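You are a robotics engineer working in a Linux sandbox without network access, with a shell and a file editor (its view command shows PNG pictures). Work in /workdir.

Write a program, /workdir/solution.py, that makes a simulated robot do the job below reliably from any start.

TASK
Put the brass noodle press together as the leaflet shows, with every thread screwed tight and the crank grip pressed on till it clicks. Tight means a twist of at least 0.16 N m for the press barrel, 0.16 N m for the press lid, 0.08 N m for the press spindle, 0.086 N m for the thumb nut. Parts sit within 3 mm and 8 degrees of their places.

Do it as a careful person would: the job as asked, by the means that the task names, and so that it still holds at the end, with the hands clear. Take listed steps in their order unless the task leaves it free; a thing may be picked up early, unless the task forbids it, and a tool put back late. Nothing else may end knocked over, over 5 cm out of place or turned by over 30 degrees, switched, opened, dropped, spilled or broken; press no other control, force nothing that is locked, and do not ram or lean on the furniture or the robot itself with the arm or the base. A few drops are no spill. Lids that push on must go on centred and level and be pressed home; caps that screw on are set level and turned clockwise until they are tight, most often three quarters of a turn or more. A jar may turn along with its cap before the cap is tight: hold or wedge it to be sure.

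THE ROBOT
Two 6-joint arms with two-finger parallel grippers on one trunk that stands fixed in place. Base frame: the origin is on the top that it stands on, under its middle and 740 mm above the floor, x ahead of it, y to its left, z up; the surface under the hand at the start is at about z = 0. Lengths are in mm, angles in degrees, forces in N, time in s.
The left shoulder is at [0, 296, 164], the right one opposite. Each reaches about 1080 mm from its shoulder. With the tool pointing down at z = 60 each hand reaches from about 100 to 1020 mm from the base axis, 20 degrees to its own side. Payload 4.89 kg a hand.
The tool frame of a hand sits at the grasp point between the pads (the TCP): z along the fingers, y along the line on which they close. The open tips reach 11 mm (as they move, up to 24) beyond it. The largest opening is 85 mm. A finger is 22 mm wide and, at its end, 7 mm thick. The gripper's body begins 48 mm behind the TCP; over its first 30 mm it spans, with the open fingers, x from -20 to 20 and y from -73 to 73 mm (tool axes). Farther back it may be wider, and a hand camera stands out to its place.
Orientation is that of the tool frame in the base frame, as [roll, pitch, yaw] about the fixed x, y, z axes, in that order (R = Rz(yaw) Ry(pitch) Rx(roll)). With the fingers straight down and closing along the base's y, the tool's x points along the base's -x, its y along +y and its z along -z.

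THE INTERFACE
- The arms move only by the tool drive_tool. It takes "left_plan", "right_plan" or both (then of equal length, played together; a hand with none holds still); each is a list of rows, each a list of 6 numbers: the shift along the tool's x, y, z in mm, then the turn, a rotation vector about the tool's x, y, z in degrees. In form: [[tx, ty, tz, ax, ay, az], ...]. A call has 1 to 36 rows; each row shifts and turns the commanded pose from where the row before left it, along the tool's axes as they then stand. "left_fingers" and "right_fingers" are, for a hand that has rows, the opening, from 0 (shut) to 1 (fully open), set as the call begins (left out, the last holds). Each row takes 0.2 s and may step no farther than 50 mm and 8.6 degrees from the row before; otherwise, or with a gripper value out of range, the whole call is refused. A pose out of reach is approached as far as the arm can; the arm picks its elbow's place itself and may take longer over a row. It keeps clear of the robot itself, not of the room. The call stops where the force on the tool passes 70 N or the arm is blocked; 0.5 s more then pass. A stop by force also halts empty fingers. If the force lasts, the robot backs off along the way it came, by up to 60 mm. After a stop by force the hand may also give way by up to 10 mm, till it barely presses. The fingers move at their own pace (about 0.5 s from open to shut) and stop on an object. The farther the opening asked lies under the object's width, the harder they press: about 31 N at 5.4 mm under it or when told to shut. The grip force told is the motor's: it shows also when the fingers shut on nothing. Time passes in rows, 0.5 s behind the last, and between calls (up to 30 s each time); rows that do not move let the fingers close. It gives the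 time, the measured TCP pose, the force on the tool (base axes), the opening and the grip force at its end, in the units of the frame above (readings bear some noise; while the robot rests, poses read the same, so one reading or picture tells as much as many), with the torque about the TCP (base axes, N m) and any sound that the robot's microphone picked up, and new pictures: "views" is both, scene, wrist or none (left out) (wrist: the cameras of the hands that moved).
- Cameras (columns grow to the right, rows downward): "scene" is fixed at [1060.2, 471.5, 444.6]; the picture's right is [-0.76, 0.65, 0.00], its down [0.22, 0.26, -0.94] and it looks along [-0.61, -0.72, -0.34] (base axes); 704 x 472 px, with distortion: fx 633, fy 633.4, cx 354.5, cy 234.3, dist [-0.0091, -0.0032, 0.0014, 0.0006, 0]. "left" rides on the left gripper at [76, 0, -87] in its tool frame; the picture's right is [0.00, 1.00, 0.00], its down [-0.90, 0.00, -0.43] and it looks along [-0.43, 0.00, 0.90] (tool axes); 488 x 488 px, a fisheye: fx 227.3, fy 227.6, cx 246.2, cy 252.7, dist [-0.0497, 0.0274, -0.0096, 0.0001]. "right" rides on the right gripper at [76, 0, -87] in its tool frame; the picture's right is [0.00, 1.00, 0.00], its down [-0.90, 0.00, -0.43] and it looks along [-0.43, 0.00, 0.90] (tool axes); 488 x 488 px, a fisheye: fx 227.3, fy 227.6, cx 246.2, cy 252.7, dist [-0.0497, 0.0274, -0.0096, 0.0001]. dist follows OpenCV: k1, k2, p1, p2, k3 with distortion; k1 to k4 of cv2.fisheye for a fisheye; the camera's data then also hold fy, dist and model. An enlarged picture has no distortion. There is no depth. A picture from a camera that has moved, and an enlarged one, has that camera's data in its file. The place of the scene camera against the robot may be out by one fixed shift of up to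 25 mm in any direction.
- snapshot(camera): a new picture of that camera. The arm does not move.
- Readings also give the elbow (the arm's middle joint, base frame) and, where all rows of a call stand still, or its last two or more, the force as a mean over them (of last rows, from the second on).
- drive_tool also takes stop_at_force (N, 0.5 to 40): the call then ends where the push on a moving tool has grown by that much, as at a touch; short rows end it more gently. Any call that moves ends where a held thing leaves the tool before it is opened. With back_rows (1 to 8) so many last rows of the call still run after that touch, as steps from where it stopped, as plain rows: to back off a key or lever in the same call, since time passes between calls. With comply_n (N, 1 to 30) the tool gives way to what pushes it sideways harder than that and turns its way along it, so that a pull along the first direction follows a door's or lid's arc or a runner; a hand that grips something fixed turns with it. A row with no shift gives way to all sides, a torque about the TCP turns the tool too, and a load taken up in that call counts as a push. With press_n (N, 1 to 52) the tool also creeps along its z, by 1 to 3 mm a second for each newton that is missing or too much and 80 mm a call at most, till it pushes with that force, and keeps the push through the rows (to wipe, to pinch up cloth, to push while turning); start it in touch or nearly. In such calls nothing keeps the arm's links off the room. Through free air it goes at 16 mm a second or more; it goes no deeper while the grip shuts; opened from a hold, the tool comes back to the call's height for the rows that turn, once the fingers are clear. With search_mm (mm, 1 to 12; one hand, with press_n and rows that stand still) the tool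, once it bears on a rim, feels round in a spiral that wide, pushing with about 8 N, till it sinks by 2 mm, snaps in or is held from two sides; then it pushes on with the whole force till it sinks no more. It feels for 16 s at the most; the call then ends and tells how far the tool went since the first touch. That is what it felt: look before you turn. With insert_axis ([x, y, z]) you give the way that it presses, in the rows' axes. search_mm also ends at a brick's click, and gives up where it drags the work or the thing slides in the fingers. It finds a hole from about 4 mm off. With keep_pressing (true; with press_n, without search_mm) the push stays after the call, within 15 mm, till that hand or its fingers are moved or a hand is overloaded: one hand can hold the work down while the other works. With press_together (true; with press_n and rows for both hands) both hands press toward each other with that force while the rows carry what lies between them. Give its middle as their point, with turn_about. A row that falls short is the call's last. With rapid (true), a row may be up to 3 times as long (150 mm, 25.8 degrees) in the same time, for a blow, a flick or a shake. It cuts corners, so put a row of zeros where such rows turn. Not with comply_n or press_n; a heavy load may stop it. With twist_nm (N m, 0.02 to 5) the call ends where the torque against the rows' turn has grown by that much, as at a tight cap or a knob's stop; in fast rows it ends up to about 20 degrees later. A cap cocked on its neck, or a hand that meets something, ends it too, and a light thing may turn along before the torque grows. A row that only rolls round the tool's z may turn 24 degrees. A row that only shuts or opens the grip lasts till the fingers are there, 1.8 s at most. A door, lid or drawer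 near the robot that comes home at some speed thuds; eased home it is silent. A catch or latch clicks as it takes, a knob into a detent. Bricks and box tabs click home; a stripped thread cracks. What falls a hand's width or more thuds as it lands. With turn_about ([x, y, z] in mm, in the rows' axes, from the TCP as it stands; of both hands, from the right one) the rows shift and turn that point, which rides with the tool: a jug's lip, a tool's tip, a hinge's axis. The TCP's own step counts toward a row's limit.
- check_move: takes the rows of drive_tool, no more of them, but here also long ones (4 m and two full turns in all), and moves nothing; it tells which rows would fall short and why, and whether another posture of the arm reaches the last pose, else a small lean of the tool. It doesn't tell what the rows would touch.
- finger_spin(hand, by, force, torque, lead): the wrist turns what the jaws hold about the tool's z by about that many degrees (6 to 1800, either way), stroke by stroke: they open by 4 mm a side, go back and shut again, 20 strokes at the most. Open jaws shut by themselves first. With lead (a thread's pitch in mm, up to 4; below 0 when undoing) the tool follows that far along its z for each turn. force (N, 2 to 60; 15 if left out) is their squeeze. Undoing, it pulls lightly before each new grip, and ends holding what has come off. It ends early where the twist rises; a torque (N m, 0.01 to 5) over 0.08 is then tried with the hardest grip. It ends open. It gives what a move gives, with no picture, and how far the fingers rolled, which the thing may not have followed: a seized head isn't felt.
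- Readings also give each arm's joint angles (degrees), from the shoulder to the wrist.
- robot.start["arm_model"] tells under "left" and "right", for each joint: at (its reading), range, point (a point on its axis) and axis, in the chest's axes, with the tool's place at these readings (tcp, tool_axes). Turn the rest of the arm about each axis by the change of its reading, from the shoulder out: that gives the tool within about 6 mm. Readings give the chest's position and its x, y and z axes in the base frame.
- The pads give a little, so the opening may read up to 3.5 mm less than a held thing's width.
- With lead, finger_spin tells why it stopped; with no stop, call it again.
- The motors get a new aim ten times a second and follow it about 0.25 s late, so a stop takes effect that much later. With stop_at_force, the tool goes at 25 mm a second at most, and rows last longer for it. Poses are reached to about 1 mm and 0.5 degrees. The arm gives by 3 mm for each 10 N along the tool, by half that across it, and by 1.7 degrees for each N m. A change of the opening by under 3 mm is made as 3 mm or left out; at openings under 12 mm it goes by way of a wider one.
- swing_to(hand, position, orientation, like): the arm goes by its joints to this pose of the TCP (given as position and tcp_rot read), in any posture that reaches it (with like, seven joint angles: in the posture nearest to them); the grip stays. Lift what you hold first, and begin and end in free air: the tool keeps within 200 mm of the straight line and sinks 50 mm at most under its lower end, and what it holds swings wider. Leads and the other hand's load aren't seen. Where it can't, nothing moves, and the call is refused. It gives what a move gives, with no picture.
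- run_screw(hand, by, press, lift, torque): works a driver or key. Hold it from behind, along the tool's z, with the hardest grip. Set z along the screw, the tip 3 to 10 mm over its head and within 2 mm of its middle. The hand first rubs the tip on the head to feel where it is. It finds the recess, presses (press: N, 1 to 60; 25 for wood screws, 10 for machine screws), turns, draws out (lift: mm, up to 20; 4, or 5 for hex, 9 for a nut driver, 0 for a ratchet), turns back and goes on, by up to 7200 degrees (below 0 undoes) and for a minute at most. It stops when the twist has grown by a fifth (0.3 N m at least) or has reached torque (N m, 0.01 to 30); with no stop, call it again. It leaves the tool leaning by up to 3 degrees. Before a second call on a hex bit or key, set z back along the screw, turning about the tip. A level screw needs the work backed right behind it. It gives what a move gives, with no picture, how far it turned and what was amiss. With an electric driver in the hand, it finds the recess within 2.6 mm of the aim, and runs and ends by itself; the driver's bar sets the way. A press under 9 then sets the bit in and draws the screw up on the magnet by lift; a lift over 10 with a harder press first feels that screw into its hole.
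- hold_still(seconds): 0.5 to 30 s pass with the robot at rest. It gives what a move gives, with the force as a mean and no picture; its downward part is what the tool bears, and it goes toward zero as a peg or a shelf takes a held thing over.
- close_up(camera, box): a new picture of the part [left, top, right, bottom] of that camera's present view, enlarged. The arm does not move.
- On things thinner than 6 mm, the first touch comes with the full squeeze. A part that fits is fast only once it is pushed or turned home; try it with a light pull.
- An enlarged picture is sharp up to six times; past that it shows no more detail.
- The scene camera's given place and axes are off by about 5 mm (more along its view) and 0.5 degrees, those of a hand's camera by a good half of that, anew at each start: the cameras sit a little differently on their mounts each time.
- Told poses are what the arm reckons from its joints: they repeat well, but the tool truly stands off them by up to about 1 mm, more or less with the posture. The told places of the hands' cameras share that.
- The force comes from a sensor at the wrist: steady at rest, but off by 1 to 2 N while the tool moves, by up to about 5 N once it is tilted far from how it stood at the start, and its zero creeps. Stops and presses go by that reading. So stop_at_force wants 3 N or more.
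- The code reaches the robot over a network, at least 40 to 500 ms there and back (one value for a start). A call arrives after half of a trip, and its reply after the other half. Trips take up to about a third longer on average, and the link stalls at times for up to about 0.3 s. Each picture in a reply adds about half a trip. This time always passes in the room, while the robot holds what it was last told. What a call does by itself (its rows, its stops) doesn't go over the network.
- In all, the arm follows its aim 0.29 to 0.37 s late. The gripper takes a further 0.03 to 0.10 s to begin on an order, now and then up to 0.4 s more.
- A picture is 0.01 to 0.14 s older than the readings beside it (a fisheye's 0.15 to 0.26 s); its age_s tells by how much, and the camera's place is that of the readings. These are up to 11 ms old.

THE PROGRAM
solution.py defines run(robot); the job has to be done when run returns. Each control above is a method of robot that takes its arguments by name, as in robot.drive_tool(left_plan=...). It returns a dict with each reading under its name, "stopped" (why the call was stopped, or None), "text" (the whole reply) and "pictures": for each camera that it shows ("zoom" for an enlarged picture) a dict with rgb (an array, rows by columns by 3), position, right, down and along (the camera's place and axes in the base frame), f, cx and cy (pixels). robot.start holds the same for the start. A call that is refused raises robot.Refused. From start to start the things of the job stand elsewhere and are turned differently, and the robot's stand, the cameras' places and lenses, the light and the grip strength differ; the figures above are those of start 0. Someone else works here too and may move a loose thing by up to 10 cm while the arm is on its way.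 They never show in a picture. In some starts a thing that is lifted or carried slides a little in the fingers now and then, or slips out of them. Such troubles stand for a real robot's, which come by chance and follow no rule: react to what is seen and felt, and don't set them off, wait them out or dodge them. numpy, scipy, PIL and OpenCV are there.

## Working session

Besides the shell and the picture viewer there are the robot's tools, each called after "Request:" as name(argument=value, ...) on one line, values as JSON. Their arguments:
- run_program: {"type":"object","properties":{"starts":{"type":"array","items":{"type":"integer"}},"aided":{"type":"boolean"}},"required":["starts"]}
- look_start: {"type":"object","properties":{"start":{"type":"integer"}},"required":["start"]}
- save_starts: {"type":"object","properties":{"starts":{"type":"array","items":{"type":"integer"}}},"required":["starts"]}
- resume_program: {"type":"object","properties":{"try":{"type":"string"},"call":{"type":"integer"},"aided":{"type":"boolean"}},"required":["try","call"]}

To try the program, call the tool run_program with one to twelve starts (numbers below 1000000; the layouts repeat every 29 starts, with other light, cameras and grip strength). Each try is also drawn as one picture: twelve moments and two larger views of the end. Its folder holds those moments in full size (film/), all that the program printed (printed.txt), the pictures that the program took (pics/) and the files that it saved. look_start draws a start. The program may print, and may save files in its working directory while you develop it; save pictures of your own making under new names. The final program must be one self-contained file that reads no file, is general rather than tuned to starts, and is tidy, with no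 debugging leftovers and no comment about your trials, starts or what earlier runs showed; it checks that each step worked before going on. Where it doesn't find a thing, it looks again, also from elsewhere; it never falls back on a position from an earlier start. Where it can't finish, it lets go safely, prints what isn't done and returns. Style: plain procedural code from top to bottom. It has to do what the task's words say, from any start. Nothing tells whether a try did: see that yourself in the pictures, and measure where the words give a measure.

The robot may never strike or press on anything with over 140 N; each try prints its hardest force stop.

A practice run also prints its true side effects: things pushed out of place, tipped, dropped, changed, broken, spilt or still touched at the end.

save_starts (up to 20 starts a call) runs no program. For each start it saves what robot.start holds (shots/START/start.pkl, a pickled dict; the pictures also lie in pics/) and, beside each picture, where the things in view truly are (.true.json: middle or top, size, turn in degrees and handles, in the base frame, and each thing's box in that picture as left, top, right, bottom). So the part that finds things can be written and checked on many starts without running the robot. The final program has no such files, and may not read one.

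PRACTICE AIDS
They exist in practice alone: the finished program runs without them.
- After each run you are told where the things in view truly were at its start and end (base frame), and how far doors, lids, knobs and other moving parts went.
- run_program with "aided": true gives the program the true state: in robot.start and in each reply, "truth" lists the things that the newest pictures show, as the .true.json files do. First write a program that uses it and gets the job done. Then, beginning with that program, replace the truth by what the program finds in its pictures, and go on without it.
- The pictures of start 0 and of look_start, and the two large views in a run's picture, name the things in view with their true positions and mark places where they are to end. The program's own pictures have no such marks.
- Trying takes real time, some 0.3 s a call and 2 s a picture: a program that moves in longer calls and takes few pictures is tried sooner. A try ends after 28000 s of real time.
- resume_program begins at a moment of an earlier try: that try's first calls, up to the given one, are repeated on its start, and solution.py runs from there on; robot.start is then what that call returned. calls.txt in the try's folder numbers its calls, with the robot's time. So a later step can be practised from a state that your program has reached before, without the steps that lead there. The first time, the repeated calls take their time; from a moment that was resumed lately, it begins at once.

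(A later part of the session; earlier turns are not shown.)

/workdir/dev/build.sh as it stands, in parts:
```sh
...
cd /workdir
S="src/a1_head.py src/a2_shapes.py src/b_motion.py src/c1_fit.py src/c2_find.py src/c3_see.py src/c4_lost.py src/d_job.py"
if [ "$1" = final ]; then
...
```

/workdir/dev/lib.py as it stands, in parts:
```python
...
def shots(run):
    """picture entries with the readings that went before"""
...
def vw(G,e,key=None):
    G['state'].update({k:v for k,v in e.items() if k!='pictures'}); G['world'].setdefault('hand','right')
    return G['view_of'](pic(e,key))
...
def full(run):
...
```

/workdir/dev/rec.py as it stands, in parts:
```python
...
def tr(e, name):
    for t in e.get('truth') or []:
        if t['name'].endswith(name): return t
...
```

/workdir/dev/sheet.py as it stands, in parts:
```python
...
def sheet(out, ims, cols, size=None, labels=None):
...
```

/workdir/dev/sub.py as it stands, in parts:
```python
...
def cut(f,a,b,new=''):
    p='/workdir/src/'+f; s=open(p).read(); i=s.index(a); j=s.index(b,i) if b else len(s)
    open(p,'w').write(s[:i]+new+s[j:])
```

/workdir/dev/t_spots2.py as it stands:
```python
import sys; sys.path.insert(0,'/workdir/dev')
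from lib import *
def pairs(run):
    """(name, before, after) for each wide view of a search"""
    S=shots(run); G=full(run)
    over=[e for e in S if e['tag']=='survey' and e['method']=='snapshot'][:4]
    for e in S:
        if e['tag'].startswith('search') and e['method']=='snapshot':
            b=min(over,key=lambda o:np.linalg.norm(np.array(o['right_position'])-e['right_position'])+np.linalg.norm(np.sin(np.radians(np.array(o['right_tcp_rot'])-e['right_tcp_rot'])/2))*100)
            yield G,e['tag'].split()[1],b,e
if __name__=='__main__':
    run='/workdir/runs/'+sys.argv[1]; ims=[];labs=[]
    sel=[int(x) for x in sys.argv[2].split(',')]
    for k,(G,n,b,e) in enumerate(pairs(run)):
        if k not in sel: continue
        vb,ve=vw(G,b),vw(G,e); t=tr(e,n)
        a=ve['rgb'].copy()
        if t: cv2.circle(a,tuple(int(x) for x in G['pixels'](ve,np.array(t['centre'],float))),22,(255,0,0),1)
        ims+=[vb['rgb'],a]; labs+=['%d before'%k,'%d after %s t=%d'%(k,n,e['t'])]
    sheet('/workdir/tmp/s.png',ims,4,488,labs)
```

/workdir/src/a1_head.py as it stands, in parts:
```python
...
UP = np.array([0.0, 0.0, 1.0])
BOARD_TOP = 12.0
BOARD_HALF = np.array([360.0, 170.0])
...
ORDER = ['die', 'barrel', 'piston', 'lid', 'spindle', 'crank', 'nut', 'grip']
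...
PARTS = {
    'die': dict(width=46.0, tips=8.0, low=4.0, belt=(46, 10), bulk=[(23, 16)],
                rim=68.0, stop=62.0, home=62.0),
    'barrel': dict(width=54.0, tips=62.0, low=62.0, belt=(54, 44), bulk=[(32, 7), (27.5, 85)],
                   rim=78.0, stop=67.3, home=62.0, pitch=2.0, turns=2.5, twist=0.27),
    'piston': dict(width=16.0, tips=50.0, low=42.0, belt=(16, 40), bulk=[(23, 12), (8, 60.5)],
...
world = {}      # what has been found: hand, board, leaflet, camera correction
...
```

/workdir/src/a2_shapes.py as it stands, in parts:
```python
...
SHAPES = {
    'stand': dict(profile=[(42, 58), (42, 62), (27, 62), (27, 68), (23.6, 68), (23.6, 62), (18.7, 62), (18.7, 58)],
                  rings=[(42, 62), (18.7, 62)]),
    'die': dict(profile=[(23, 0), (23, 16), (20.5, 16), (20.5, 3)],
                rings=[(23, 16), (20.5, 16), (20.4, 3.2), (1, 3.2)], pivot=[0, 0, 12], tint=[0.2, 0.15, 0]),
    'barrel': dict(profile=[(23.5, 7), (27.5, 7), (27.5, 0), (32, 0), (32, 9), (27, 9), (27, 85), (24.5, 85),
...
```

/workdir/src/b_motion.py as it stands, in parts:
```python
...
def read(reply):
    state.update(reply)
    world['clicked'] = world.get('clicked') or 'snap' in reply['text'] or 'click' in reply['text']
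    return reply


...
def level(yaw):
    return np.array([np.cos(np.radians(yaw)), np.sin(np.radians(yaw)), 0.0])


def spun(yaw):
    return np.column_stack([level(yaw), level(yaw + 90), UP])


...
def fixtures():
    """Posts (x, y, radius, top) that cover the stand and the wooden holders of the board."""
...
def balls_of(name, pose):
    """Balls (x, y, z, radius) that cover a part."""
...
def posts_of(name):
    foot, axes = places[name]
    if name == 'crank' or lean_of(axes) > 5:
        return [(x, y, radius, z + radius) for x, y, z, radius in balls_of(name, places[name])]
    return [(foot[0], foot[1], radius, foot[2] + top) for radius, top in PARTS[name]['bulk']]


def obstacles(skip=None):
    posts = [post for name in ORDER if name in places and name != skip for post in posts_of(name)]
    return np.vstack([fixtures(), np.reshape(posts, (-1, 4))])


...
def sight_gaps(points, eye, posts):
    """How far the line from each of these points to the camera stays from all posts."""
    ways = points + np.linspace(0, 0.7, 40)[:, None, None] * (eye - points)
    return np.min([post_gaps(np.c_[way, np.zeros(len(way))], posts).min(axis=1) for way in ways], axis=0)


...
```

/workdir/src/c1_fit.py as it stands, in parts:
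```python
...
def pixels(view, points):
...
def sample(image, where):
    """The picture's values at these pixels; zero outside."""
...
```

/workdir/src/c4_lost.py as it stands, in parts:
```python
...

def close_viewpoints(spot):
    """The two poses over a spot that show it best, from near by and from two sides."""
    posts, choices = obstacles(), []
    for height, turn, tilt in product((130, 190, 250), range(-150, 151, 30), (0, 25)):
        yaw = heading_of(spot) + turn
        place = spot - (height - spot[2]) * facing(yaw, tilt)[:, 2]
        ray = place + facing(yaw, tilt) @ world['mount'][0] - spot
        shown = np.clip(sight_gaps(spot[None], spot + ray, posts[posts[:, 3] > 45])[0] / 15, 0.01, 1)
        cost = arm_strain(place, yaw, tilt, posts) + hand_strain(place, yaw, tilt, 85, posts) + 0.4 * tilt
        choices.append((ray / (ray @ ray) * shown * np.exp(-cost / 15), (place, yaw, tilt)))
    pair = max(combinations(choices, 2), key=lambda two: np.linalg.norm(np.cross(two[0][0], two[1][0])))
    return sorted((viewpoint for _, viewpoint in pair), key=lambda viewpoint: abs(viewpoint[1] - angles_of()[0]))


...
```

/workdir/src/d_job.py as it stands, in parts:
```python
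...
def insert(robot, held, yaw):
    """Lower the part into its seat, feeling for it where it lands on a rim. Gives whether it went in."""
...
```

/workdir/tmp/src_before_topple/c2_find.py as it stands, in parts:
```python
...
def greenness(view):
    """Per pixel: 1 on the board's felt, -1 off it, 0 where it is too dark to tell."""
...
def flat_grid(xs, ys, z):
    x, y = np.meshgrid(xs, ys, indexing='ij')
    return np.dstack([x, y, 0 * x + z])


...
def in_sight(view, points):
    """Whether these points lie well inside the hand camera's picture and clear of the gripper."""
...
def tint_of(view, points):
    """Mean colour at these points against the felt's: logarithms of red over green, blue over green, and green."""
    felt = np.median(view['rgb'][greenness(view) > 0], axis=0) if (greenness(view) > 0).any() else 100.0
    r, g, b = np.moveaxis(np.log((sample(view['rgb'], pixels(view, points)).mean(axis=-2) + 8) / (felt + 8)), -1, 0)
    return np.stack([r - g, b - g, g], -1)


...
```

View /workdir/tmp/s.png

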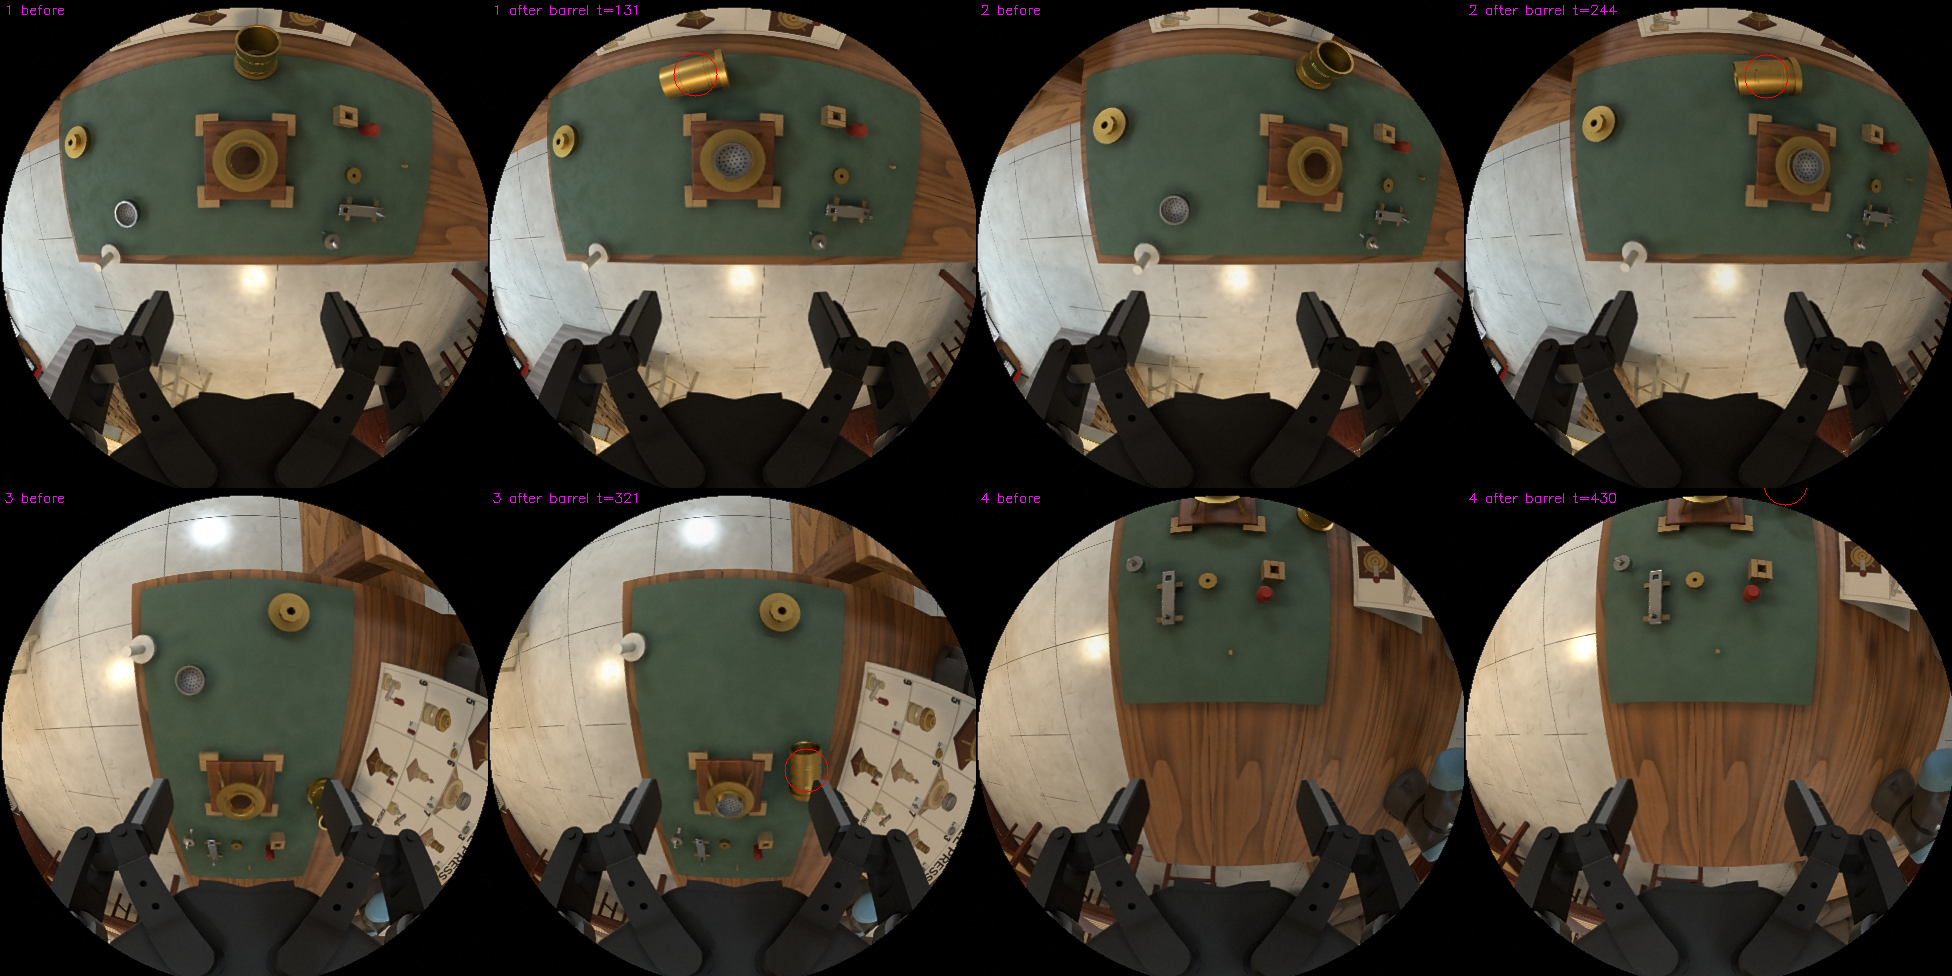

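```bash
cd /workdir && cat > tmp/new_spots.py <<'EOF'
def leaflet_hides(points, eye):
    """Whether the leaflet stands at these points or close by their line of sight."""
    if 'leaflet' not in world:
        return np.zeros(len(points), bool)
    rays = [(p - eye) / np.linalg.norm(p - eye, axis=1, keepdims=True) for p in (world['leaflet'], points)]
    return spatial.cKDTree(rays[0]).query(rays[1])[0] < 0.05


def newcomers(name, cells, before, after):
    """For a grid of cells: whether two like views show them, and how much it looks as if the part has come there."""
    (middle, yaw), eye = world['board'], after['position']
    old, new = (tint_of(view, cells[:, :, None]) for view in (before, after))
    low, high = (rank(old, (3, 3, 1)) for rank in (ndimage.minimum_filter, ndimage.maximum_filter))
    changed = np.maximum(np.maximum(low - new, new - high), 0)[..., :2].sum(axis=2) > 0.1
    behind = eye + (cells - eye) * (eye[2] - BOARD_TOP) / (eye[2] - cells[..., 2:])
    on_felt = (abs((behind - middle) @ spun(yaw))[..., :2] < BOARD_HALF - 8).all(axis=2)
    shown = in_sight(after, cells)
    shown[shown] = ~leaflet_hides(cells[shown], eye)
    found = shown & (changed | on_felt) & (sample(greenness(after), pixels(after, cells)) < -0.5)
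    posts, first = obstacles(name), len(fixtures())
    found[found & ~changed] = sight_gaps(behind[found & ~changed], eye, posts[:first]) > 5
    if len(posts) > first:
        shown[found] = sight_gaps(behind[found], eye, posts[first:]) > 3
    odd = (new - SHAPES[name]['tint']) / [0.25, 0.4, 0.9]
    return shown, shown * found / (1 + (odd ** 2).sum(axis=2))


def new_spots(name, pairs, near):
    """Points where the part may have come to lie, by pairs of earlier and present views: the likeliest first."""
    (middle, yaw), size = world['board'], extent_of(name)
    steps = [np.arange(-half - 110, half + 111, 2.0) for half in BOARD_HALF]
    cells = middle + flat_grid(*steps, BOARD_TOP + 3 + 0.3 * PARTS[name]['bulk'][-1][1]) @ spun(yaw).T
    shown, like = np.sum([newcomers(name, cells, *pair) for pair in pairs], axis=0)
    like = ndimage.gaussian_filter(like / (shown + 0.5), size / 4)
    peaks = (like == ndimage.maximum_filter(like, int(size))) & (like > 0.02)
    merits = like[peaks] / (300 + np.linalg.norm((cells[peaks] - near)[:, :2], axis=1))
    log('spots', [(round(m, 2), s.round()) for m, s in sorted(zip(like[peaks], cells[peaks]), key=lambda s: -s[0])])
    return cells[peaks][np.argsort(-merits)][:3]


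def extent_of(name):
    """Half of the part's largest measure."""
    balls = balls_of(name, (np.zeros(3), np.eye(3)))
    return ((balls[:, :3] + balls[:, 3:]).max(axis=0) - (balls[:, :3] - balls[:, 3:]).min(axis=0)).max() / 2
EOF
cat > dev/t_spots3.py <<'EOF'
import sys,time; sys.path.insert(0,'/workdir/dev')
from lib import *
from t_spots2 import pairs
from scipy import spatial
def true_pose(G,t,n):
    c=np.array(t['centre'],float)
    return (np.r_[c[:2]-(31.3*G['level'](t['yaw'])[:2] if n=='crank' else 0),t['foot_top_z'][0]],G['spun'](t['yaw']))
for run in [r for p in sys.argv[1:] for r in sorted(glob.glob('/workdir/runs/'+p))]:
    S=shots(run); groups=[]
    try: P=list(pairs(run))
    except Exception as ex: print(run,ex); continue
    for G,n,b,e in P:
        if groups and groups[-1][0]==n and all(b is not x for x,_ in groups[-1][1]) and not any(groups[-1][1][-1][1]['i']<s['i']<e['i'] and s['tag'].startswith(('see_taken','see_held')) for s in S): groups[-1][1].append((b,e))
        else: groups.append((n,[(b,e)]))
    for n,L in groups:
        G['spatial']=spatial
        if os.path.exists('/workdir/tmp/new_spots.py'): exec(open('/workdir/tmp/new_spots.py').read(),G)
        e=L[-1][1]
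        for o in G['ORDER']:
            G['places'].pop(o,None)
            t=next((tr(s,o) for s in reversed(S) if s['i']<=e['i'] and tr(s,o)),None)
            if o!=n and t: G['places'][o]=true_pose(G,t,o)
        t=next((tr(x,n) for _,x in L if tr(x,n)),None) or next((tr(s,n) for s in S if s['i']>e['i'] and tr(s,n)),None)
        out=[]; G['log']=lambda *a: out.append(a[1]); t0=time.time()
        G['new_spots'](n,[(vw(G,b),vw(G,e)) for b,e in L],np.array([565,-160,0]))
        c=np.array(t['centre']) if t else np.full(3,1e4)
        print(run[-11:],n,len(L),t and (c.round(),t['tilt']),'%.0fs'%(time.time()-t0),' '.join('%.2f@%.0f'%(m,np.linalg.norm((s-c)[:2])) for m,s in out[0][:4]),flush=True)
EOF
python3 dev/t_spots3.py '02[23]_*' 2>&1 | cut -c1-140
```

```text
/022_start0 die 1 (array([ 457., -278.,   20.]), 0) 1s 0.56@1 0.46@474 0.32@513 0.23@428
/022_start0 piston 2 (array([ 698., -225.,   29.]), 107) 1s 0.29@15 0.22@279 0.21@386 0.07@335
/022_start0 piston 1 (array([ 440., -272.,   28.]), 107) 1s 0.37@16 0.31@461 0.10@380 0.08@286
/022_start0 piston 1 (array([ 440., -272.,   28.]), 107) 1s 0.37@16 0.29@458 0.17@498 0.11@378
/022_start0 piston 1 (array([ 440., -273.,   28.]), 107) 1s 0.35@16 0.31@457 0.09@377 0.08@285
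/022_start0 piston 1 (array([ 440., -273.,   28.]), 107) 1s 0.37@16 0.30@459 0.19@498 0.08@373
/022_start0 piston 1 (array([ 440., -272.,   28.]), 107) 1s 0.37@16 0.31@458 0.19@497 0.11@378
/022_start0 piston 1 (array([ 440., -273.,   28.]), 107) 1s 0.37@16 0.29@462 0.19@499 0.08@285
/022_start0 piston 1 (array([ 440., -273.,   28.]), 107) 1s 0.37@16 0.31@457 0.19@498 0.10@379
/022_start0 piston 1 (array([ 440., -270.,   29.]), 107) 1s 0.37@18 0.29@457 0.18@495 0.10@374
/022_start0 piston 1 (array([ 440., -276.,   29.]), 107) 1s 0.36@18 0.29@461 0.19@501 0.11@383
/022_start1 die 1 (array([598.,  -6.,  24.]), 11) 0s 0.53@0 0.07@112
/022_start1 piston 2 (array([ 546., -236.,   35.]), 91) 1s 0.24@16 0.21@121 0.10@305 0.07@268
/022_start1 lid 1 (array([ 552., -353.,   26.]), 0) 0s 0.40@1 0.17@198 0.04@385 0.03@166
/022_start1 spindle 1 (array([ 625., -271.,   42.]), 0) 0s 0.22@320 0.20@239 0.20@8 0.05@309
/022_start1 spindle 1 (array([ 436., -194.,   25.]), 90) 0s 0.22@318 0.20@334 0.17@1 0.04@206
/022_start1 crank 1 (array([600., -31.,  28.]), 0) 0s 0.19@5 0.14@492 0.11@517 0.03@121
/022_start1 nut 4 (array([554., -13.,  24.]), 90) 1s 0.49@2 0.34@114 0.31@87 0.21@529
/022_start7 die 1 (array([ 543., -266.,   20.]), 0) 1s 0.57@1 0.12@474 0.11@456 0.07@449
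/022_start7 piston 2 (array([ 672., -244.,   29.]), 107) 1s 0.27@15 0.23@115 0.12@345 0.05@409
/022_start7 lid 1 (array([ 592., -287.,   26.]), 0) 0s 0.40@2 0.14@263 0.09@158 0.07@475
/022_start7 spindle 4 (array([1045., -142., -727.]), 90) 1s 0.14@718 0.08@381 0.07@333 0.06@498
/022_start8 die 1 (array([ 417., -102.,   20.]), 0) 0s 0.54@3 0.08@121
/022_start8 piston 1 (array([ 548., -248.,   42.]), 0) 0s 0.46@5
/022_start8 lid 1 (array([ 493., -323.,   26.]), 0) 0s 0.48@6 0.24@320 0.05@330 0.03@635
/022_start8 spindle 1 (array([567., -14.,  25.]), 90) 0s 0.18@208 0.17@3 0.11@223 0.06@82
/022_start8 crank 1 (array([641.,   6.,  36.]), 0) 0s 0.15@185 0.14@20 0.07@240 0.04@157
/022_start8 nut 1 (array([559., -55.,  20.]), 0) 0s 0.48@2 0.37@276 0.35@193 0.23@141
/022_start8 grip 2 (array([505.,  43.,  23.]), 86) 1s 0.22@53 0.21@4 0.07@305 0.07@169
023_start11 die 2 (array([ 637.,   42., -732.]), 0) 1s 0.55@440 0.06@157
023_start11 die 2 (array([ 637.,   42., -732.]), 0) 1s 0.29@569 0.29@460 0.06@761 0.06@157
023_start11 die 1 (array([ 637.,   42., -732.]), 0) 0s 0.49@462 0.30@569 0.05@153
023_start11 die 1 (array([ 637.,   42., -732.]), 0) 0s 0.48@462 0.30@569 0.04@151
023_start11 die 1 (array([ 637.,   42., -732.]), 0) 0s 0.49@464 0.31@569 0.03@149
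023_start11 die 1 (array([ 637.,   42., -732.]), 0) 0s 0.49@464 0.31@569 0.05@151
023_start11 die 1 (array([ 637.,   42., -732.]), 0) 0s 0.49@464 0.31@569 0.04@149
023_start11 die 1 (array([ 637.,   42., -732.]), 0) 0s 0.49@462 0.31@569 0.05@151
023_start11 die 1 (array([ 637.,   42., -732.]), 0) 0s 0.49@462 0.48@430 0.29@569 0.05@153
/023_start2 die 1 (array([ 521., -353.,   20.]), 0) 0s 0.56@3 0.03@168 0.02@186
/023_start2 barrel 1 (array([ 490., -137.,   48.]), 104) 0s 0.13@13 0.03@178
/023_start2 barrel 1 (array([ 490., -137.,   48.]), 104) 0s 0.13@13 0.03@178
/023_start2 barrel 1 (array([ 490., -137.,   48.]), 104) 0s 0.13@15 0.03@178
/023_start2 barrel 1 (array([ 490., -137.,   48.]), 104) 0s 0.13@14 0.03@178
/023_start2 barrel 1 (array([ 490., -137.,   48.]), 104) 0s 0.13@14 0.03@178
/023_start2 barrel 1 (array([ 490., -137.,   48.]), 104) 0s 0.13@13 0.03@178
/023_start2 barrel 1 (array([ 490., -137.,   48.]), 104) 0s 0.13@13 0.03@178
/023_start2 barrel 1 (array([ 490., -137.,   48.]), 104) 0s 0.13@14 0.03@178
/023_start2 barrel 1 (array([ 490., -137.,   48.]), 104) 0s 0.13@13 0.03@178
/023_start2 barrel 1 (array([ 490., -137.,   48.]), 104) 0s 0.13@14 0.03@178
/023_start2 barrel 1 (array([ 490., -137.,   48.]), 104) 0s 0.13@13 0.03@178
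/023_start3 die 1 (array([ 397., -222.,   20.]), 0) 1s 0.33@9 0.11@470 0.10@504 0.06@250
/023_start3 barrel 1 (array([ 532., -272.,   55.]), 0) 0s 0.15@17
/023_start3 piston 4 (array([ 342., -273.,   17.]), 107) 2s 0.33@14 0.15@394 0.04@314 0.04@531
/023_start4 die 2 (array([ 524., -350.,   20.]), 180) 1s 0.33@1 0.32@221 0.10@310 0.07@369
/023_start4 barrel 4 (array([ 704.,  698., -711.]), 94) 1s 0.02@820
/023_start5 die 1 (array([ 635., -353.,   20.]), 0) 0s 0.55@2 0.04@407
/023_start5 barrel 4 (array([ 435., -212.,   42.]), 94) 1s 0.19@5
/023_start9 die 1 (array([ 492., -299.,   20.]), 0) 1s 0.57@3 0.06@517 0.05@320 0.03@477
/023_start9 barrel 3 (array([679., -50.,  55.]), 0) 1s 0.30@7
/023_start9 barrel 1 (array([681., -42.,  42.]), 94) 0s 0.17@2
/023_start9 piston 1 (array([ 668., -332.,   29.]), 107) 0s 0.43@16 0.17@266 0.04@388 0.03@493
/023_start9 piston 1 (array([ 440., -282.,   29.]), 107) 0s 0.34@13 0.16@363 0.04@294 0.03@299
/023_start9 lid 1 (array([ 659., -295.,   26.]), 0) 0s 0.39@4 0.18@240 0.06@359 0.03@473
/023_start9 spindle 1 (array([671.,  62.,  42.]), 0) 0s 0.50@166 0.24@14 0.12@577 0.04@193
/023_start9 crank 3 (array([637.,  31.,  36.]), 0) 1s 0.30@166 0.18@6 0.05@560 0.03@157
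/023_start9 nut 1 (array([582.,  29.,  20.]), 0) 0s 0.53@2 0.32@198 0.30@229 0.26@58
/023_start9 grip 1 (array([646., 105.,  23.]), 86) 0s 0.35@2 0.06@230 0.04@242
/023_start9 grip 1 (array([615., 144.,  23.]), 86) 0s 0.33@1 0.06@276 0.03@268 0.02@134
```

```bash
cd /workdir && python3 - <<'EOF'
import re
s=open('dev/t_spots3.py').read()
s=s.replace("for run in [r for p","ims=[];labs=[];seen=set()\nfor run in [r for p")
s+='''        bad=[(m,sp) for m,sp in out[0][:4] if m>0.16 and np.linalg.norm((sp-c)[:2])>25 and (run,*(sp[:2]//40)) not in seen]
        for m,sp in bad:
            seen.add((run,*(sp[:2]//40)))
            b,e=max(L,key=lambda be:G['in_sight'](vw(G,be[1]),sp)/np.linalg.norm(vw(G,be[1])['position']-sp))
            for x in (b,e):
                v=vw(G,x); u,w=G['pixels'](v,sp); im=cv2.getRectSubPix(v['rgb'],(70,70),(float(u),float(w))); ims.append(im); labs.append('%s %s %.2f'%(run[-9:].replace('start',''),n,m))
if ims: sheet('/workdir/tmp/s.png',ims[:80],10,160,labs)
'''
open('dev/t_spots3.py','w').write(s)
EOF
python3 dev/t_spots3.py '02[23]_*' >/dev/null
```

```text
(no output)
```

View /workdir/tmp/s.png

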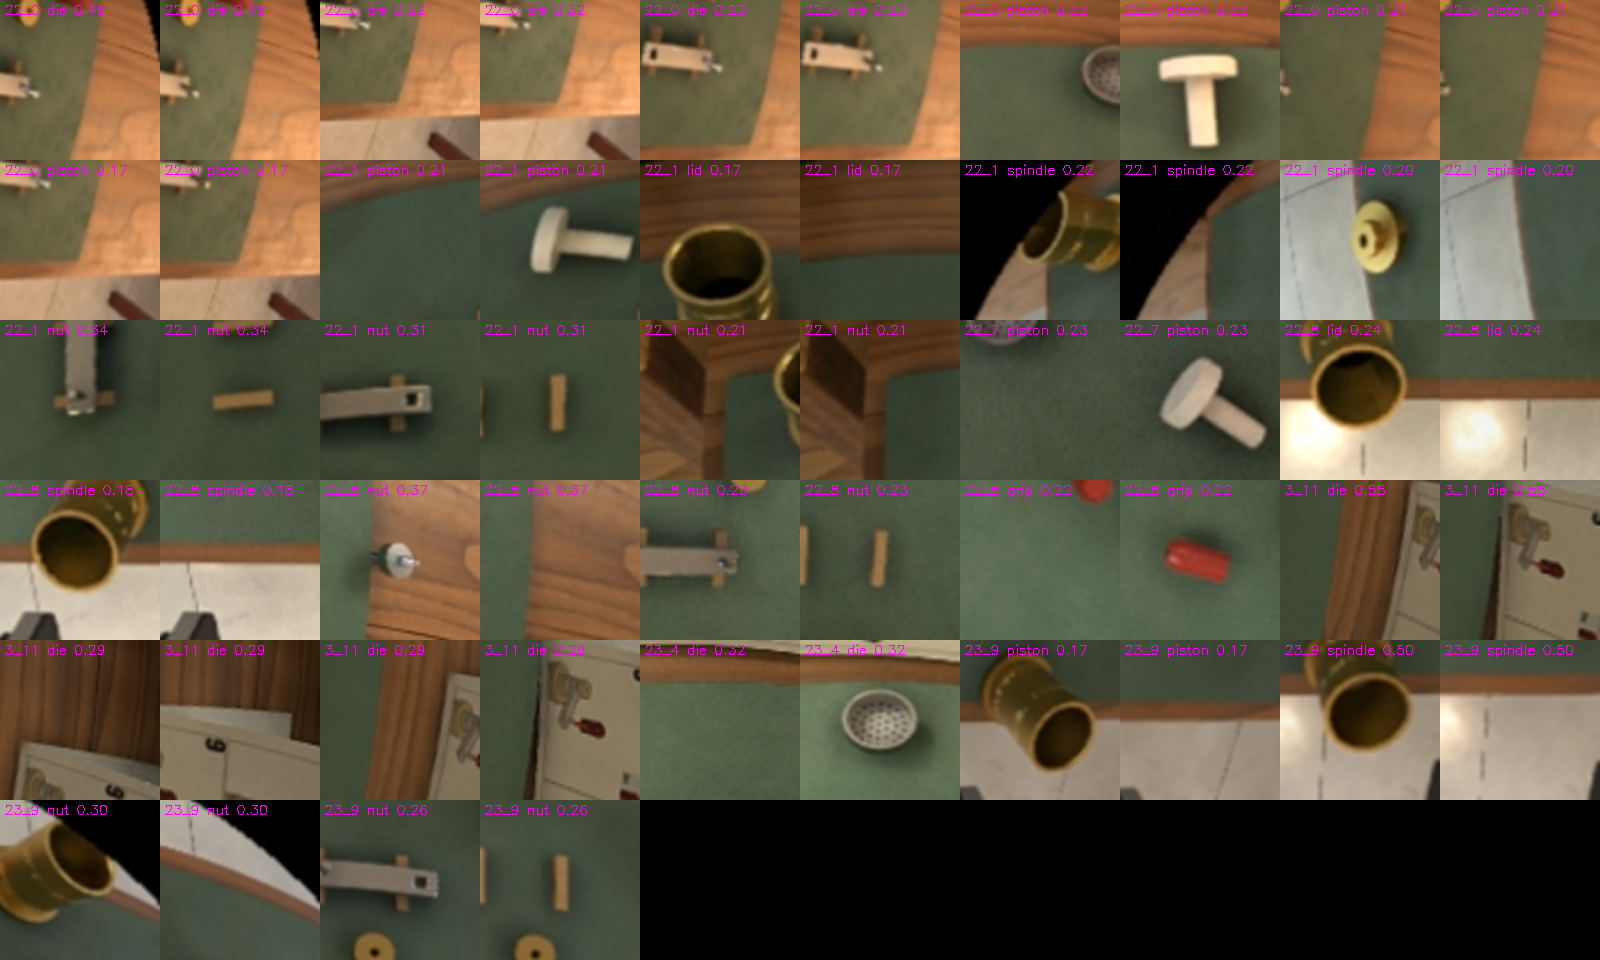

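```bash
cd /workdir && cat > tmp/new_spots.py <<'EOF'
def extent_of(name):
    """Half of the part's largest measure."""
    balls = balls_of(name, (np.zeros(3), np.eye(3)))
    return ((balls[:, :3] + balls[:, 3:]).max(axis=0) - (balls[:, :3] - balls[:, 3:]).min(axis=0)).max() / 2


def screened(view, points, posts, *clouds):
    """Whether these points show in line with a post or a cloud of points, or close beside one."""
    rim = np.array([level(a) for a in range(0, 360, 30)])
    bodies = [np.vstack([radius * rim + [x, y, z] for z in (BOARD_TOP, top)]) for x, y, radius, top in posts]
    mask = np.zeros(view['rgb'].shape[:2], np.float32)
    for body in bodies + list(clouds):
        cv2.fillConvexPoly(mask, cv2.convexHull(np.int32(pixels(view, body).clip(-999, 999))), 1)
    return sample(ndimage.maximum_filter(mask, 7), pixels(view, points)) > 0


def newcomers(name, cells, before, after):
    """For a grid of cells: whether two like views show them, and how much it looks as if the part has come there."""
    (middle, yaw), eye = world['board'], before['position']
    behind = eye + (cells - eye) * (eye[2] - BOARD_TOP) / (eye[2] - cells[..., 2:])
    felt = (abs((behind - middle) @ spun(yaw))[..., :2] < BOARD_HALF - 5).all(axis=2)
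    vacated = screened(before, cells, world['first posts'])
    shown = in_sight(after, cells) & (~vacated | (felt & ~screened(before, cells, fixtures())))
    shown &= ~screened(after, cells, part_posts(name), world.get('leaflet', eye[None] + UP))
    old, new = (tint_of(view, cells[:, :, None]) for view in (before, after))
    low, high = (rank(old * ~vacated[..., None], (3, 3, 1)) for rank in (ndimage.minimum_filter, ndimage.maximum_filter))
    changed = np.maximum(np.maximum(low - new, new - high), 0)[..., :2].sum(axis=2) > 0.1
    changed &= shown & (sample(greenness(after), pixels(after, cells)) < -0.5)
    odd = (new - SHAPES[name]['tint']) / [0.25, 0.4, 0.9]
    return shown, changed / (1 + (odd ** 2).sum(axis=2))


def new_spots(name, pairs, near):
    """Points where the part may have come to lie, by pairs of earlier and present views: the likeliest first."""
    (middle, yaw), size = world['board'], extent_of(name)
    steps = [np.arange(-half - 110, half + 111, 2.0) for half in BOARD_HALF]
    cells = middle + flat_grid(*steps, BOARD_TOP + 3 + 0.3 * PARTS[name]['bulk'][-1][1]) @ spun(yaw).T
    shown, like = np.sum([newcomers(name, cells, *pair) for pair in pairs], axis=0)
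    like = ndimage.gaussian_filter(like / (shown + 0.5), size / 4)
    peaks = (like == ndimage.maximum_filter(like, int(size))) & (like > 0.02)
    merits = like[peaks] / (300 + np.linalg.norm((cells[peaks] - near)[:, :2], axis=1))
    log('spots', [(round(m, 2), s.round()) for m, s in sorted(zip(like[peaks], cells[peaks]), key=lambda s: -s[0])])
    return cells[peaks][np.argsort(-merits)][:3]


def part_posts(skip=None):
    return np.reshape([post for name in ORDER if name in places and name != skip for post in posts_of(name)], (-1, 4))
EOF
python3 - <<'EOF'
s=open('dev/t_spots3.py').read()
s=s.replace("        e=L[-1][1]\n","""        e=L[-1][1]
        for o in G['ORDER']:
            G['places'].pop(o,None)
            t=next((tr(s,o) for s in S if tr(s,o)),None)
            if t: G['places'][o]=true_pose(G,t,o)
        G['world']['first posts']=G['part_posts']()
""")
s=s.replace("s['tag'].startswith(('see_taken','see_held')) for s in S)","s['tag'].startswith(('see_taken','see_held')) for s in S) and tr(e,n) and tr(groups[-1][1][0][1],n) and np.linalg.norm(np.subtract(tr(e,n)['centre'],tr(groups[-1][1][0][1],n)['centre']))<4")
open('dev/t_spots3.py','w').write(s)
EOF
python3 dev/t_spots3.py '02[123]_*' 2>&1 | sed -e 's/array(//; s/  */ /g' | cut -c1-120 | awk '{k=$1 $2 $5 $6} k!=p {print} {p=k}'
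```

```text
/022_start0 die 1 ([ 457., -278., 20.]), 0) 0s 0.56@1
/022_start0 piston 1 ([ 698., -225., 29.]), 107) 0s 0.46@16 0.02@158
/022_start0 piston 1 ([ 440., -276., 29.]), 107) 0s 0.36@16
/022_start0 piston 1 ([ 440., -272., 28.]), 107) 0s 0.37@16
/022_start0 piston 1 ([ 440., -273., 28.]), 107) 0s 0.35@16
/022_start0 piston 1 ([ 440., -272., 28.]), 107) 0s 0.37@16
/022_start0 piston 1 ([ 440., -273., 28.]), 107) 0s 0.37@16
/022_start0 piston 1 ([ 440., -270., 29.]), 107) 0s 0.37@18
/022_start0 piston 1 ([ 440., -276., 29.]), 107) 0s 0.36@18
/022_start1 die 1 ([598., -6., 24.]), 11) 0s 0.52@0
/022_start1 piston 1 ([ 546., -236., 35.]), 91) 0s 0.36@19
/022_start1 piston 1 ([ 439., -268., 28.]), 107) 0s 0.35@16
/022_start1 lid 1 ([ 552., -353., 26.]), 0) 0s 0.40@1
/022_start1 spindle 1 ([ 625., -271., 42.]), 0) 0s 0.20@8
/022_start1 spindle 1 ([ 436., -194., 25.]), 90) 0s 0.17@1
/022_start1 crank 1 ([600., -31., 28.]), 0) 0s 0.19@2
/022_start1 nut 4 ([554., -13., 24.]), 90) 0s 0.51@2 0.05@104 0.03@471
/022_start7 die 1 ([ 543., -266., 20.]), 0) 0s 0.57@1
/022_start7 piston 1 ([ 672., -244., 29.]), 107) 0s 0.45@15
/022_start7 piston 1 ([ 589., -298., 29.]), 107) 0s 0.39@16
/022_start7 lid 1 ([ 592., -287., 26.]), 0) 0s 0.40@2
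/022_start7 spindle 4 ([1045., -142., -727.]), 90) 0s 0.05@499
/022_start8 die 1 ([ 417., -102., 20.]), 0) 0s 0.47@6
/022_start8 piston 1 ([ 548., -248., 42.]), 0) 0s 0.46@5
/022_start8 lid 1 ([ 493., -323., 26.]), 0) 0s 0.48@6 0.03@635
/022_start8 spindle 1 ([567., -14., 25.]), 90) 0s 0.17@3
/022_start8 crank 1 ([641., 6., 36.]), 0) 0s 0.13@23
/022_start8 nut 1 ([559., -55., 20.]), 0) 0s 0.48@2
/022_start8 grip 1 ([505., 43., 23.]), 86) 0s 0.35@4
/022_start8 grip 1 ([464., 82., 23.]), 87) 0s 0.37@4
023_start11 die 2 ([ 637., 42., -732.]), 0) 0s 0.55@445 0.13@555 0.05@293
/023_start2 die 1 ([ 521., -353., 20.]), 0) 0s 0.56@3
/023_start2 barrel 1 ([ 490., -137., 48.]), 104) 0s 0.12@16
/023_start3 die 1 ([ 397., -222., 20.]), 0) 0s 0.35@9
/023_start3 barrel 1 ([ 532., -272., 55.]), 0) 0s 0.15@17
/023_start3 piston 4 ([ 342., -273., 17.]), 107) 0s 0.31@16 0.03@284
/023_start4 die 1 ([ 524., -350., 20.]), 180) 0s 0.52@2 0.04@169
/023_start4 die 1 ([ 424., -154., 20.]), 0) 0s 0.52@3 0.10@337 0.05@193
/023_start4 barrel 4 ([ 704., 698., -711.]), 94) 0s 
/023_start5 die 1 ([ 635., -353., 20.]), 0) 0s 0.55@2 0.03@297
/023_start5 barrel 4 ([ 435., -212., 42.]), 94) 0s 0.19@5
/023_start9 die 1 ([ 492., -299., 20.]), 0) 0s 0.57@3
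/023_start9 barrel 3 ([679., -50., 55.]), 0) 0s 0.30@9
/023_start9 barrel 1 ([681., -42., 42.]), 94) 0s 0.16@5
/023_start9 piston 1 ([ 668., -332., 29.]), 107) 0s 0.43@16
/023_start9 piston 1 ([ 440., -282., 29.]), 107) 0s 0.34@13
/023_start9 lid 1 ([ 659., -295., 26.]), 0) 0s 0.39@4
/023_start9 spindle 1 ([671., 62., 42.]), 0) 0s 0.24@14 0.03@447
/023_start9 crank 3 ([637., 31., 36.]), 0) 0s 0.13@6
/023_start9 nut 1 ([582., 29., 20.]), 0) 0s 0.53@2 0.06@371 0.03@151 0.02@71
/023_start9 grip 1 ([646., 105., 23.]), 86) 0s 0.35@2
/023_start9 grip 1 ([615., 144., 23.]), 86) 0s 0.33@1
```

```bash
cd /workdir && grep -h -E "TURN|NO GRIP|put down|LOST .* putting" runs/022_*/log.txt runs/023_start{2,3,4,9}/log.txt | sed -e 's/  */ /g; s/stopped in row.*tool got/STOP/' | cut -c1-100 | awk '{k=$2 $3 $5} k!=p && k!=q {print} {q=p;p=k}' | head -60; echo; grep -h FALLEN runs/023_start{2,3,9}/log.txt | sed -e 's/  */ /g' | cut -c1-110 | awk '{k=$3 $4 $5} k!=p {print} {p=k}' | head -60
```

```text
206 TURN piston cost 46.8 [ 701. -228. 46.] yaw -51 tilt -15 -15 32.0
242 put down piston [-0.1 -0.9 1.9] 107
254 TURN piston cost 45.5 [ 450. -275. 48.] yaw 4 tilt 5 5 32.0
287 put down piston [0. 0.8 3.1] 106
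299 TURN piston cost 45.6 [ 451. -272. 46.] yaw 3 tilt 5 5 32.0
330 put down piston [-0.5 -0.4 1.7] 107
343 TURN piston cost 45.5 [ 451. -272. 46.] yaw 3 tilt 5 5 32.0
375 put down piston [-0. 0.1 1.8] 106
388 TURN piston cost 45.6 [ 451. -272. 46.] yaw 3 tilt 5 5 32.0
419 put down piston [0. 0.4 1.2] 107
461 put down piston [ 0. -0.1 1.7] 107
500 put down piston [-0.1 -0.1 2.4] 107
542 put down piston [0.2 0.3 1.6] 107
554 TURN piston cost 45.7 [ 451. -272. 46.] yaw 2 tilt 5 5 32.0
594 TURN piston cost 45.6 [ 452. -270. 46.] yaw 0 tilt 5 5 32.0
625 put down piston [-0.2 0.1 1.4] 107
638 TURN piston cost 45.8 [ 451. -276. 46.] yaw 2 tilt 5 5 32.0
669 put down piston [ 0.2 -0.3 1.9] 107
92 put down die [0.1 0. 0.8] 2
201 TURN piston cost 59.2 [ 547. -231. 54.] yaw 78 tilt -15 -15 32.0
234 put down piston [ 0.1 -0.3 1.3] 91
246 TURN piston cost 15.0 [ 445. -243. 38.] yaw 76 tilt 55 -45 32.0
282 put down piston [0.3 0.6 9.3] 7
336 put down lid [-0.5 -0.5 0.5] 0
473 TURN spindle cost 38.3 [ 611. -272. 58.] yaw 5 tilt -45 55 42.0
503 put down spindle [-0.7 0.9 -3.5] 80
517 TURN spindle cost 2.9 [ 432. -181. 41.] yaw -75 tilt -35 55 42.0
541 put down spindle [0.5 0.4 0.5] 0
243 TURN piston cost 46.6 [ 673. -255. 45.] yaw -87 tilt 5 5 32.0
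280 put down piston [ 0.2 -0.9 1.7] 107
295 TURN piston cost 23.1 [ 603. -279. 40.] yaw -127 tilt -45 55 32.0
336 put down piston [-0.1 0.4 0.8] 7
377 TURN spindle cost 3.3 [582. -15. 41.] yaw 177 tilt -35 55 42.0
403 put down spindle [ 0.2 -0.4 0.9] 0
636 put down nut [-0. -0.6 -0.2] 0
771 TURN grip cost 45.3 [505. 38. 37.] yaw -106 tilt 45 45 39.0
795 put down grip [ 0. 0.1 -1.1] 87
813 TURN grip cost 2.5 [472. 103. 37.] yaw 73 tilt 45 -42 39.0
838 put down grip [-0.3 0.2 0.9] 0
60 put down die [ 0.2 -0. 0.6] 0
171 TURN barrel cost 120.9 [ 486. -150. 56.] yaw -105 tilt 55 -45 60.0
206 NO GRIP barrel STOP [ 0. 0.2 19.9] 59.8
231 TURN barrel cost 122.4 [ 487. -148. 58.] yaw 75 tilt -45 55 60.0
292 TURN barrel cost 127.7 [ 486. -150. 56.] yaw -105 tilt 55 -45 60.0
352 TURN barrel cost 126.1 [ 487. -149. 58.] yaw 74 tilt -45 55 60.0
413 TURN barrel cost 133.2 [ 486. -150. 56.] yaw -105 tilt 55 -45 60.0
473 TURN barrel cost 133.9 [ 487. -149. 58.] yaw 75 tilt -45 55 60.0
533 TURN barrel cost 137.6 [ 486. -150. 56.] yaw -105 tilt 55 -45 60.0
593 TURN barrel cost 141.1 [ 487. -149. 58.] yaw 75 tilt -45 55 60.0
653 TURN barrel cost 144.0 [ 486. -150. 56.] yaw -105 tilt 55 -45 60.0
714 TURN barrel cost 142.0 [ 486. -148. 57.] yaw 75 tilt -45 55 60.0
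775 TURN barrel cost 150.2 [ 486. -150. 56.] yaw -105 tilt 55 -45 60.0
143 put down barrel [ 0.4 -0.5 0.1] 0
300 put down piston [-0. 0.2 0. ] 0
82 TURN die cost 44.5 [ 517. -352. 38.] yaw 16 tilt -25 55 62.0
119 put down die [0.6 0.2 2.1] 100
410 TURN barrel cost 4.6 [674. -33. 52.] yaw -49 tilt -45 49 70.0
457 put down barrel [-0.7 -0.6 1.4] 0
567 TURN piston cost 49.2 [ 672. -339. 46.] yaw -60 tilt -5 -5 32.0
607 put down piston [-0.1 -0.6 1.7] 107

92 FALLEN die [ 521.2 -353.3 12. ] lean 0.2 0.78 ([521.0, -353.0, 20.0], 0)
171 FALLEN barrel [ 491.9 -136.6 12.3] lean 104.0 0.72 ([490.0, -137.0, 48.0], 104)
231 FALLEN barrel [ 492.1 -136.3 12.5] lean 103.9 0.7 ([490.0, -137.0, 48.0], 104)
352 FALLEN barrel [ 491.8 -136.6 12.6] lean 103.8 0.65 ([490.0, -137.0, 48.0], 104)
413 FALLEN barrel [ 492. -136.6 12.5] lean 103.9 0.69 ([490.0, -137.0, 48.0], 104)
533 FALLEN barrel [ 491.8 -136. 11.8] lean 104.5 0.62 ([490.0, -137.0, 48.0], 104)
593 FALLEN barrel [ 492.2 -136.6 12.7] lean 103.9 0.71 ([490.0, -137.0, 48.0], 104)
653 FALLEN barrel [ 491.9 -136.5 12.3] lean 103.9 0.7 ([490.0, -137.0, 48.0], 104)
714 FALLEN barrel [ 491.6 -136.4 12. ] lean 104.0 0.63 ([490.0, -137.0, 48.0], 104)
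775 FALLEN barrel [ 492. -136.5 12.3] lean 103.9 0.68 ([490.0, -137.0, 48.0], 104)
77 FALLEN die [ 397.4 -222. 11.4] lean 0.4 0.85 ([397.0, -222.0, 20.0], 0)
192 FALLEN barrel [ 532.4 -271.8 11.6] lean 0.1 0.85 ([532.0, -272.0, 55.0], 0)
346 FALLEN piston [ 350.7 -111.3 11.1] lean 87.2 0.19 ([342.0, -273.0, 17.0], 107)
386 FALLEN piston [ 735.5 -382.2 19.9] lean 107.1 0.16 ([342.0, -273.0, 17.0], 107)
421 FALLEN piston [586.9 263.8 -22.7] lean 56.8 0.2 ([342.0, -273.0, 17.0], 107)
460 FALLEN piston [ 343.7 -105. -1.2] lean 86.7 0.17 ([342.0, -273.0, 17.0], 107)
494 FALLEN piston [ 615.4 -203.6 5.1] lean 96.6 0.3 ([342.0, -273.0, 17.0], 107)
526 FALLEN piston [ 353.3 -259.1 -17.3] lean 72.8 0.4 ([342.0, -273.0, 17.0], 107)
565 FALLEN piston [ 728.7 -335.2 39.4] lean 94.3 0.2 ([342.0, -273.0, 17.0], 107)
601 FALLEN piston [ 370.2 -249. 31. ] lean 137.7 0.18 ([342.0, -273.0, 17.0], 107)
643 FALLEN piston [ 368.3 -233.9 17.8] lean 147.4 0.18 ([342.0, -273.0, 17.0], 107)
678 FALLEN piston [301.6 33.2 6.1] lean 75.8 0.21 ([342.0, -273.0, 17.0], 107)
93 FALLEN die [ 491.8 -298.9 11.8] lean 0.2 0.81 ([492.0, -299.0, 20.0], 0)
153 FALLEN barrel [687.2 -56.3 9.2] lean 8.9 0.24 ([679.0, -50.0, 55.0], 0)
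189 FALLEN barrel [ 583.5 -139.8 22.4] lean 97.4 0.31 ([679.0, -50.0, 55.0], 0)
232 FALLEN barrel [718.6 -88. 28.2] lean 75.6 0.33 ([679.0, -50.0, 55.0], 0)
268 FALLEN barrel [ 581.3 -127.3 5.7] lean 86.9 0.26 ([679.0, -50.0, 55.0], 0)
305 FALLEN barrel [ 640.5 -370.2 8.4] lean 21.5 0.1 ([679.0, -50.0, 55.0], 0)
346 FALLEN barrel [679.3 -50.1 12.3] lean 0.0 0.85 ([679.0, -50.0, 55.0], 0)
410 FALLEN barrel [683.1 -43.6 12.1] lean 93.7 0.7 ([681.0, -42.0, 42.0], 94)
567 FALLEN piston [ 661.6 -328.3 13.4] lean 107.0 0.77 ([668.0, -332.0, 29.0], 107)
622 FALLEN piston [ 433.6 -278.5 12.9] lean 107.1 0.72 ([440.0, -282.0, 29.0], 107)
735 FALLEN lid [ 659.3 -295.2 11.5] lean 0.3 0.63 ([659.0, -295.0, 26.0], 0)
865 FALLEN spindle [671.1 62.2 12.4] lean 0.2 0.57 ([671.0, 62.0, 42.0], 0)
1018 FALLEN crank [638.7 24.2 20.2] lean 8.4 0.43 ([637.0, 31.0, 36.0], 0)
1038 FALLEN crank [635.1 34.7 16.3] lean 5.8 0.45 ([637.0, 31.0, 36.0], 0)
1058 FALLEN crank [ 742.8 -118.4 -9.7] lean 29.5 0.21 ([637.0, 31.0, 36.0], 0)
1084 FALLEN crank [630. 51.5 19.4] lean 2.3 0.33 ([637.0, 31.0, 36.0], 0)
1104 FALLEN crank [751.9 -89.3 11.1] lean 7.6 0.28 ([637.0, 31.0, 36.0], 0)
1130 FALLEN crank [637.1 30. 18.7] lean 0.1 0.84 ([637.0, 31.0, 36.0], 0)
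1210 FALLEN nut [641.9 9.6 7.2] lean 110.9 0.25 ([582.0, 29.0, 20.0], 0)
1226 FALLEN nut [641.8 68.3 9.6] lean 110.7 0.29 ([582.0, 29.0, 20.0], 0)
1242 FALLEN nut [581.6 28.4 12. ] lean 1.1 0.69 ([582.0, 29.0, 20.0], 0)
1405 FALLEN grip [646.2 104.4 10.2] lean 86.4 0.79 ([646.0, 105.0, 23.0], 86)
1449 FALLEN grip [615. 143.8 10. ] lean 86.3 0.79 ([615.0, 144.0, 23.0], 86)
```

```bash
cd /workdir && cp -r src tmp/src_before_spots2 && python3 - <<'EOF'
import sys; sys.path.insert(0,'dev')
from sub import *
new=open('tmp/new_spots.py').read()
new=new[:new.index('def part_posts')]
new=new.replace("""    shown &= ~screened(after, cells, part_posts(name), world.get('leaflet', eye[None] + UP))
    old, new = (tint_of(view, cells[:, :, None]) for view in (before, after))
    low, high = (rank(old * ~vacated[..., None], (3, 3, 1)) for rank in (ndimage.minimum_filter, ndimage.maximum_filter))
""","""    shown &= ~screened(after, cells, part_posts(name), [world['leaflet']] if 'leaflet' in world else [])
    old, new = (tint_of(view, cells[:, :, None]) for view in (before, after))
    old[vacated] = 0
    low, high = ndimage.minimum_filter(old, (3, 3, 1)), ndimage.maximum_filter(old, (3, 3, 1))
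""").replace("def screened(view, points, posts, *clouds):","def screened(view, points, posts, clouds=()):").replace("like > 0.02","like > 0.055")
cut('c4_lost.py','def new_spots','def close_viewpoints',new)
s=open('src/c4_lost.py').read()
print(s[s.index('def new_spots'):s.index('def close_viewpoints')+60])
EOF
cat dev/sub.py
```

```text
def new_spots(name, pairs, near):
    """Points where the part may have come to lie, by pairs of earlier and present views: the likeliest first."""
    (middle, yaw), size = world['board'], extent_of(name)
    steps = [np.arange(-half - 110, half + 111, 2.0) for half in BOARD_HALF]
    cells = middle + flat_grid(*steps, BOARD_TOP + 3 + 0.3 * PARTS[name]['bulk'][-1][1]) @ spun(yaw).T
    shown, like = np.sum([newcomers(name, cells, *pair) for pair in pairs], axis=0)
    like = ndimage.gaussian_filter(like / (shown + 0.5), size / 4)
    peaks = (like == ndimage.maximum_filter(like, int(size))) & (like > 0.055)
    merits = like[peaks] / (300 + np.linalg.norm((cells[peaks] - near)[:, :2], axis=1))
    log('spots', [(round(m, 2), s.round()) for m, s in sorted(zip(like[peaks], cells[peaks]), key=lambda s: -s[0])])
    return cells[peaks][np.argsort(-merits)][:3]


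def close_viewpoints(spot):
    """The two poses over a spot
def sub(p, pairs):
    p='/workdir/src/'+p; s=open(p).read()
    for a,b in pairs:
        assert s.count(a)==1, (p,a,s.count(a))
        s=s.replace(a,b)
    open(p,'w').write(s)
def cut(f,a,b,new=''):
    p='/workdir/src/'+f; s=open(p).read(); i=s.index(a); j=s.index(b,i) if b else len(s)
    open(p,'w').write(s[:i]+new+s[j:])
```

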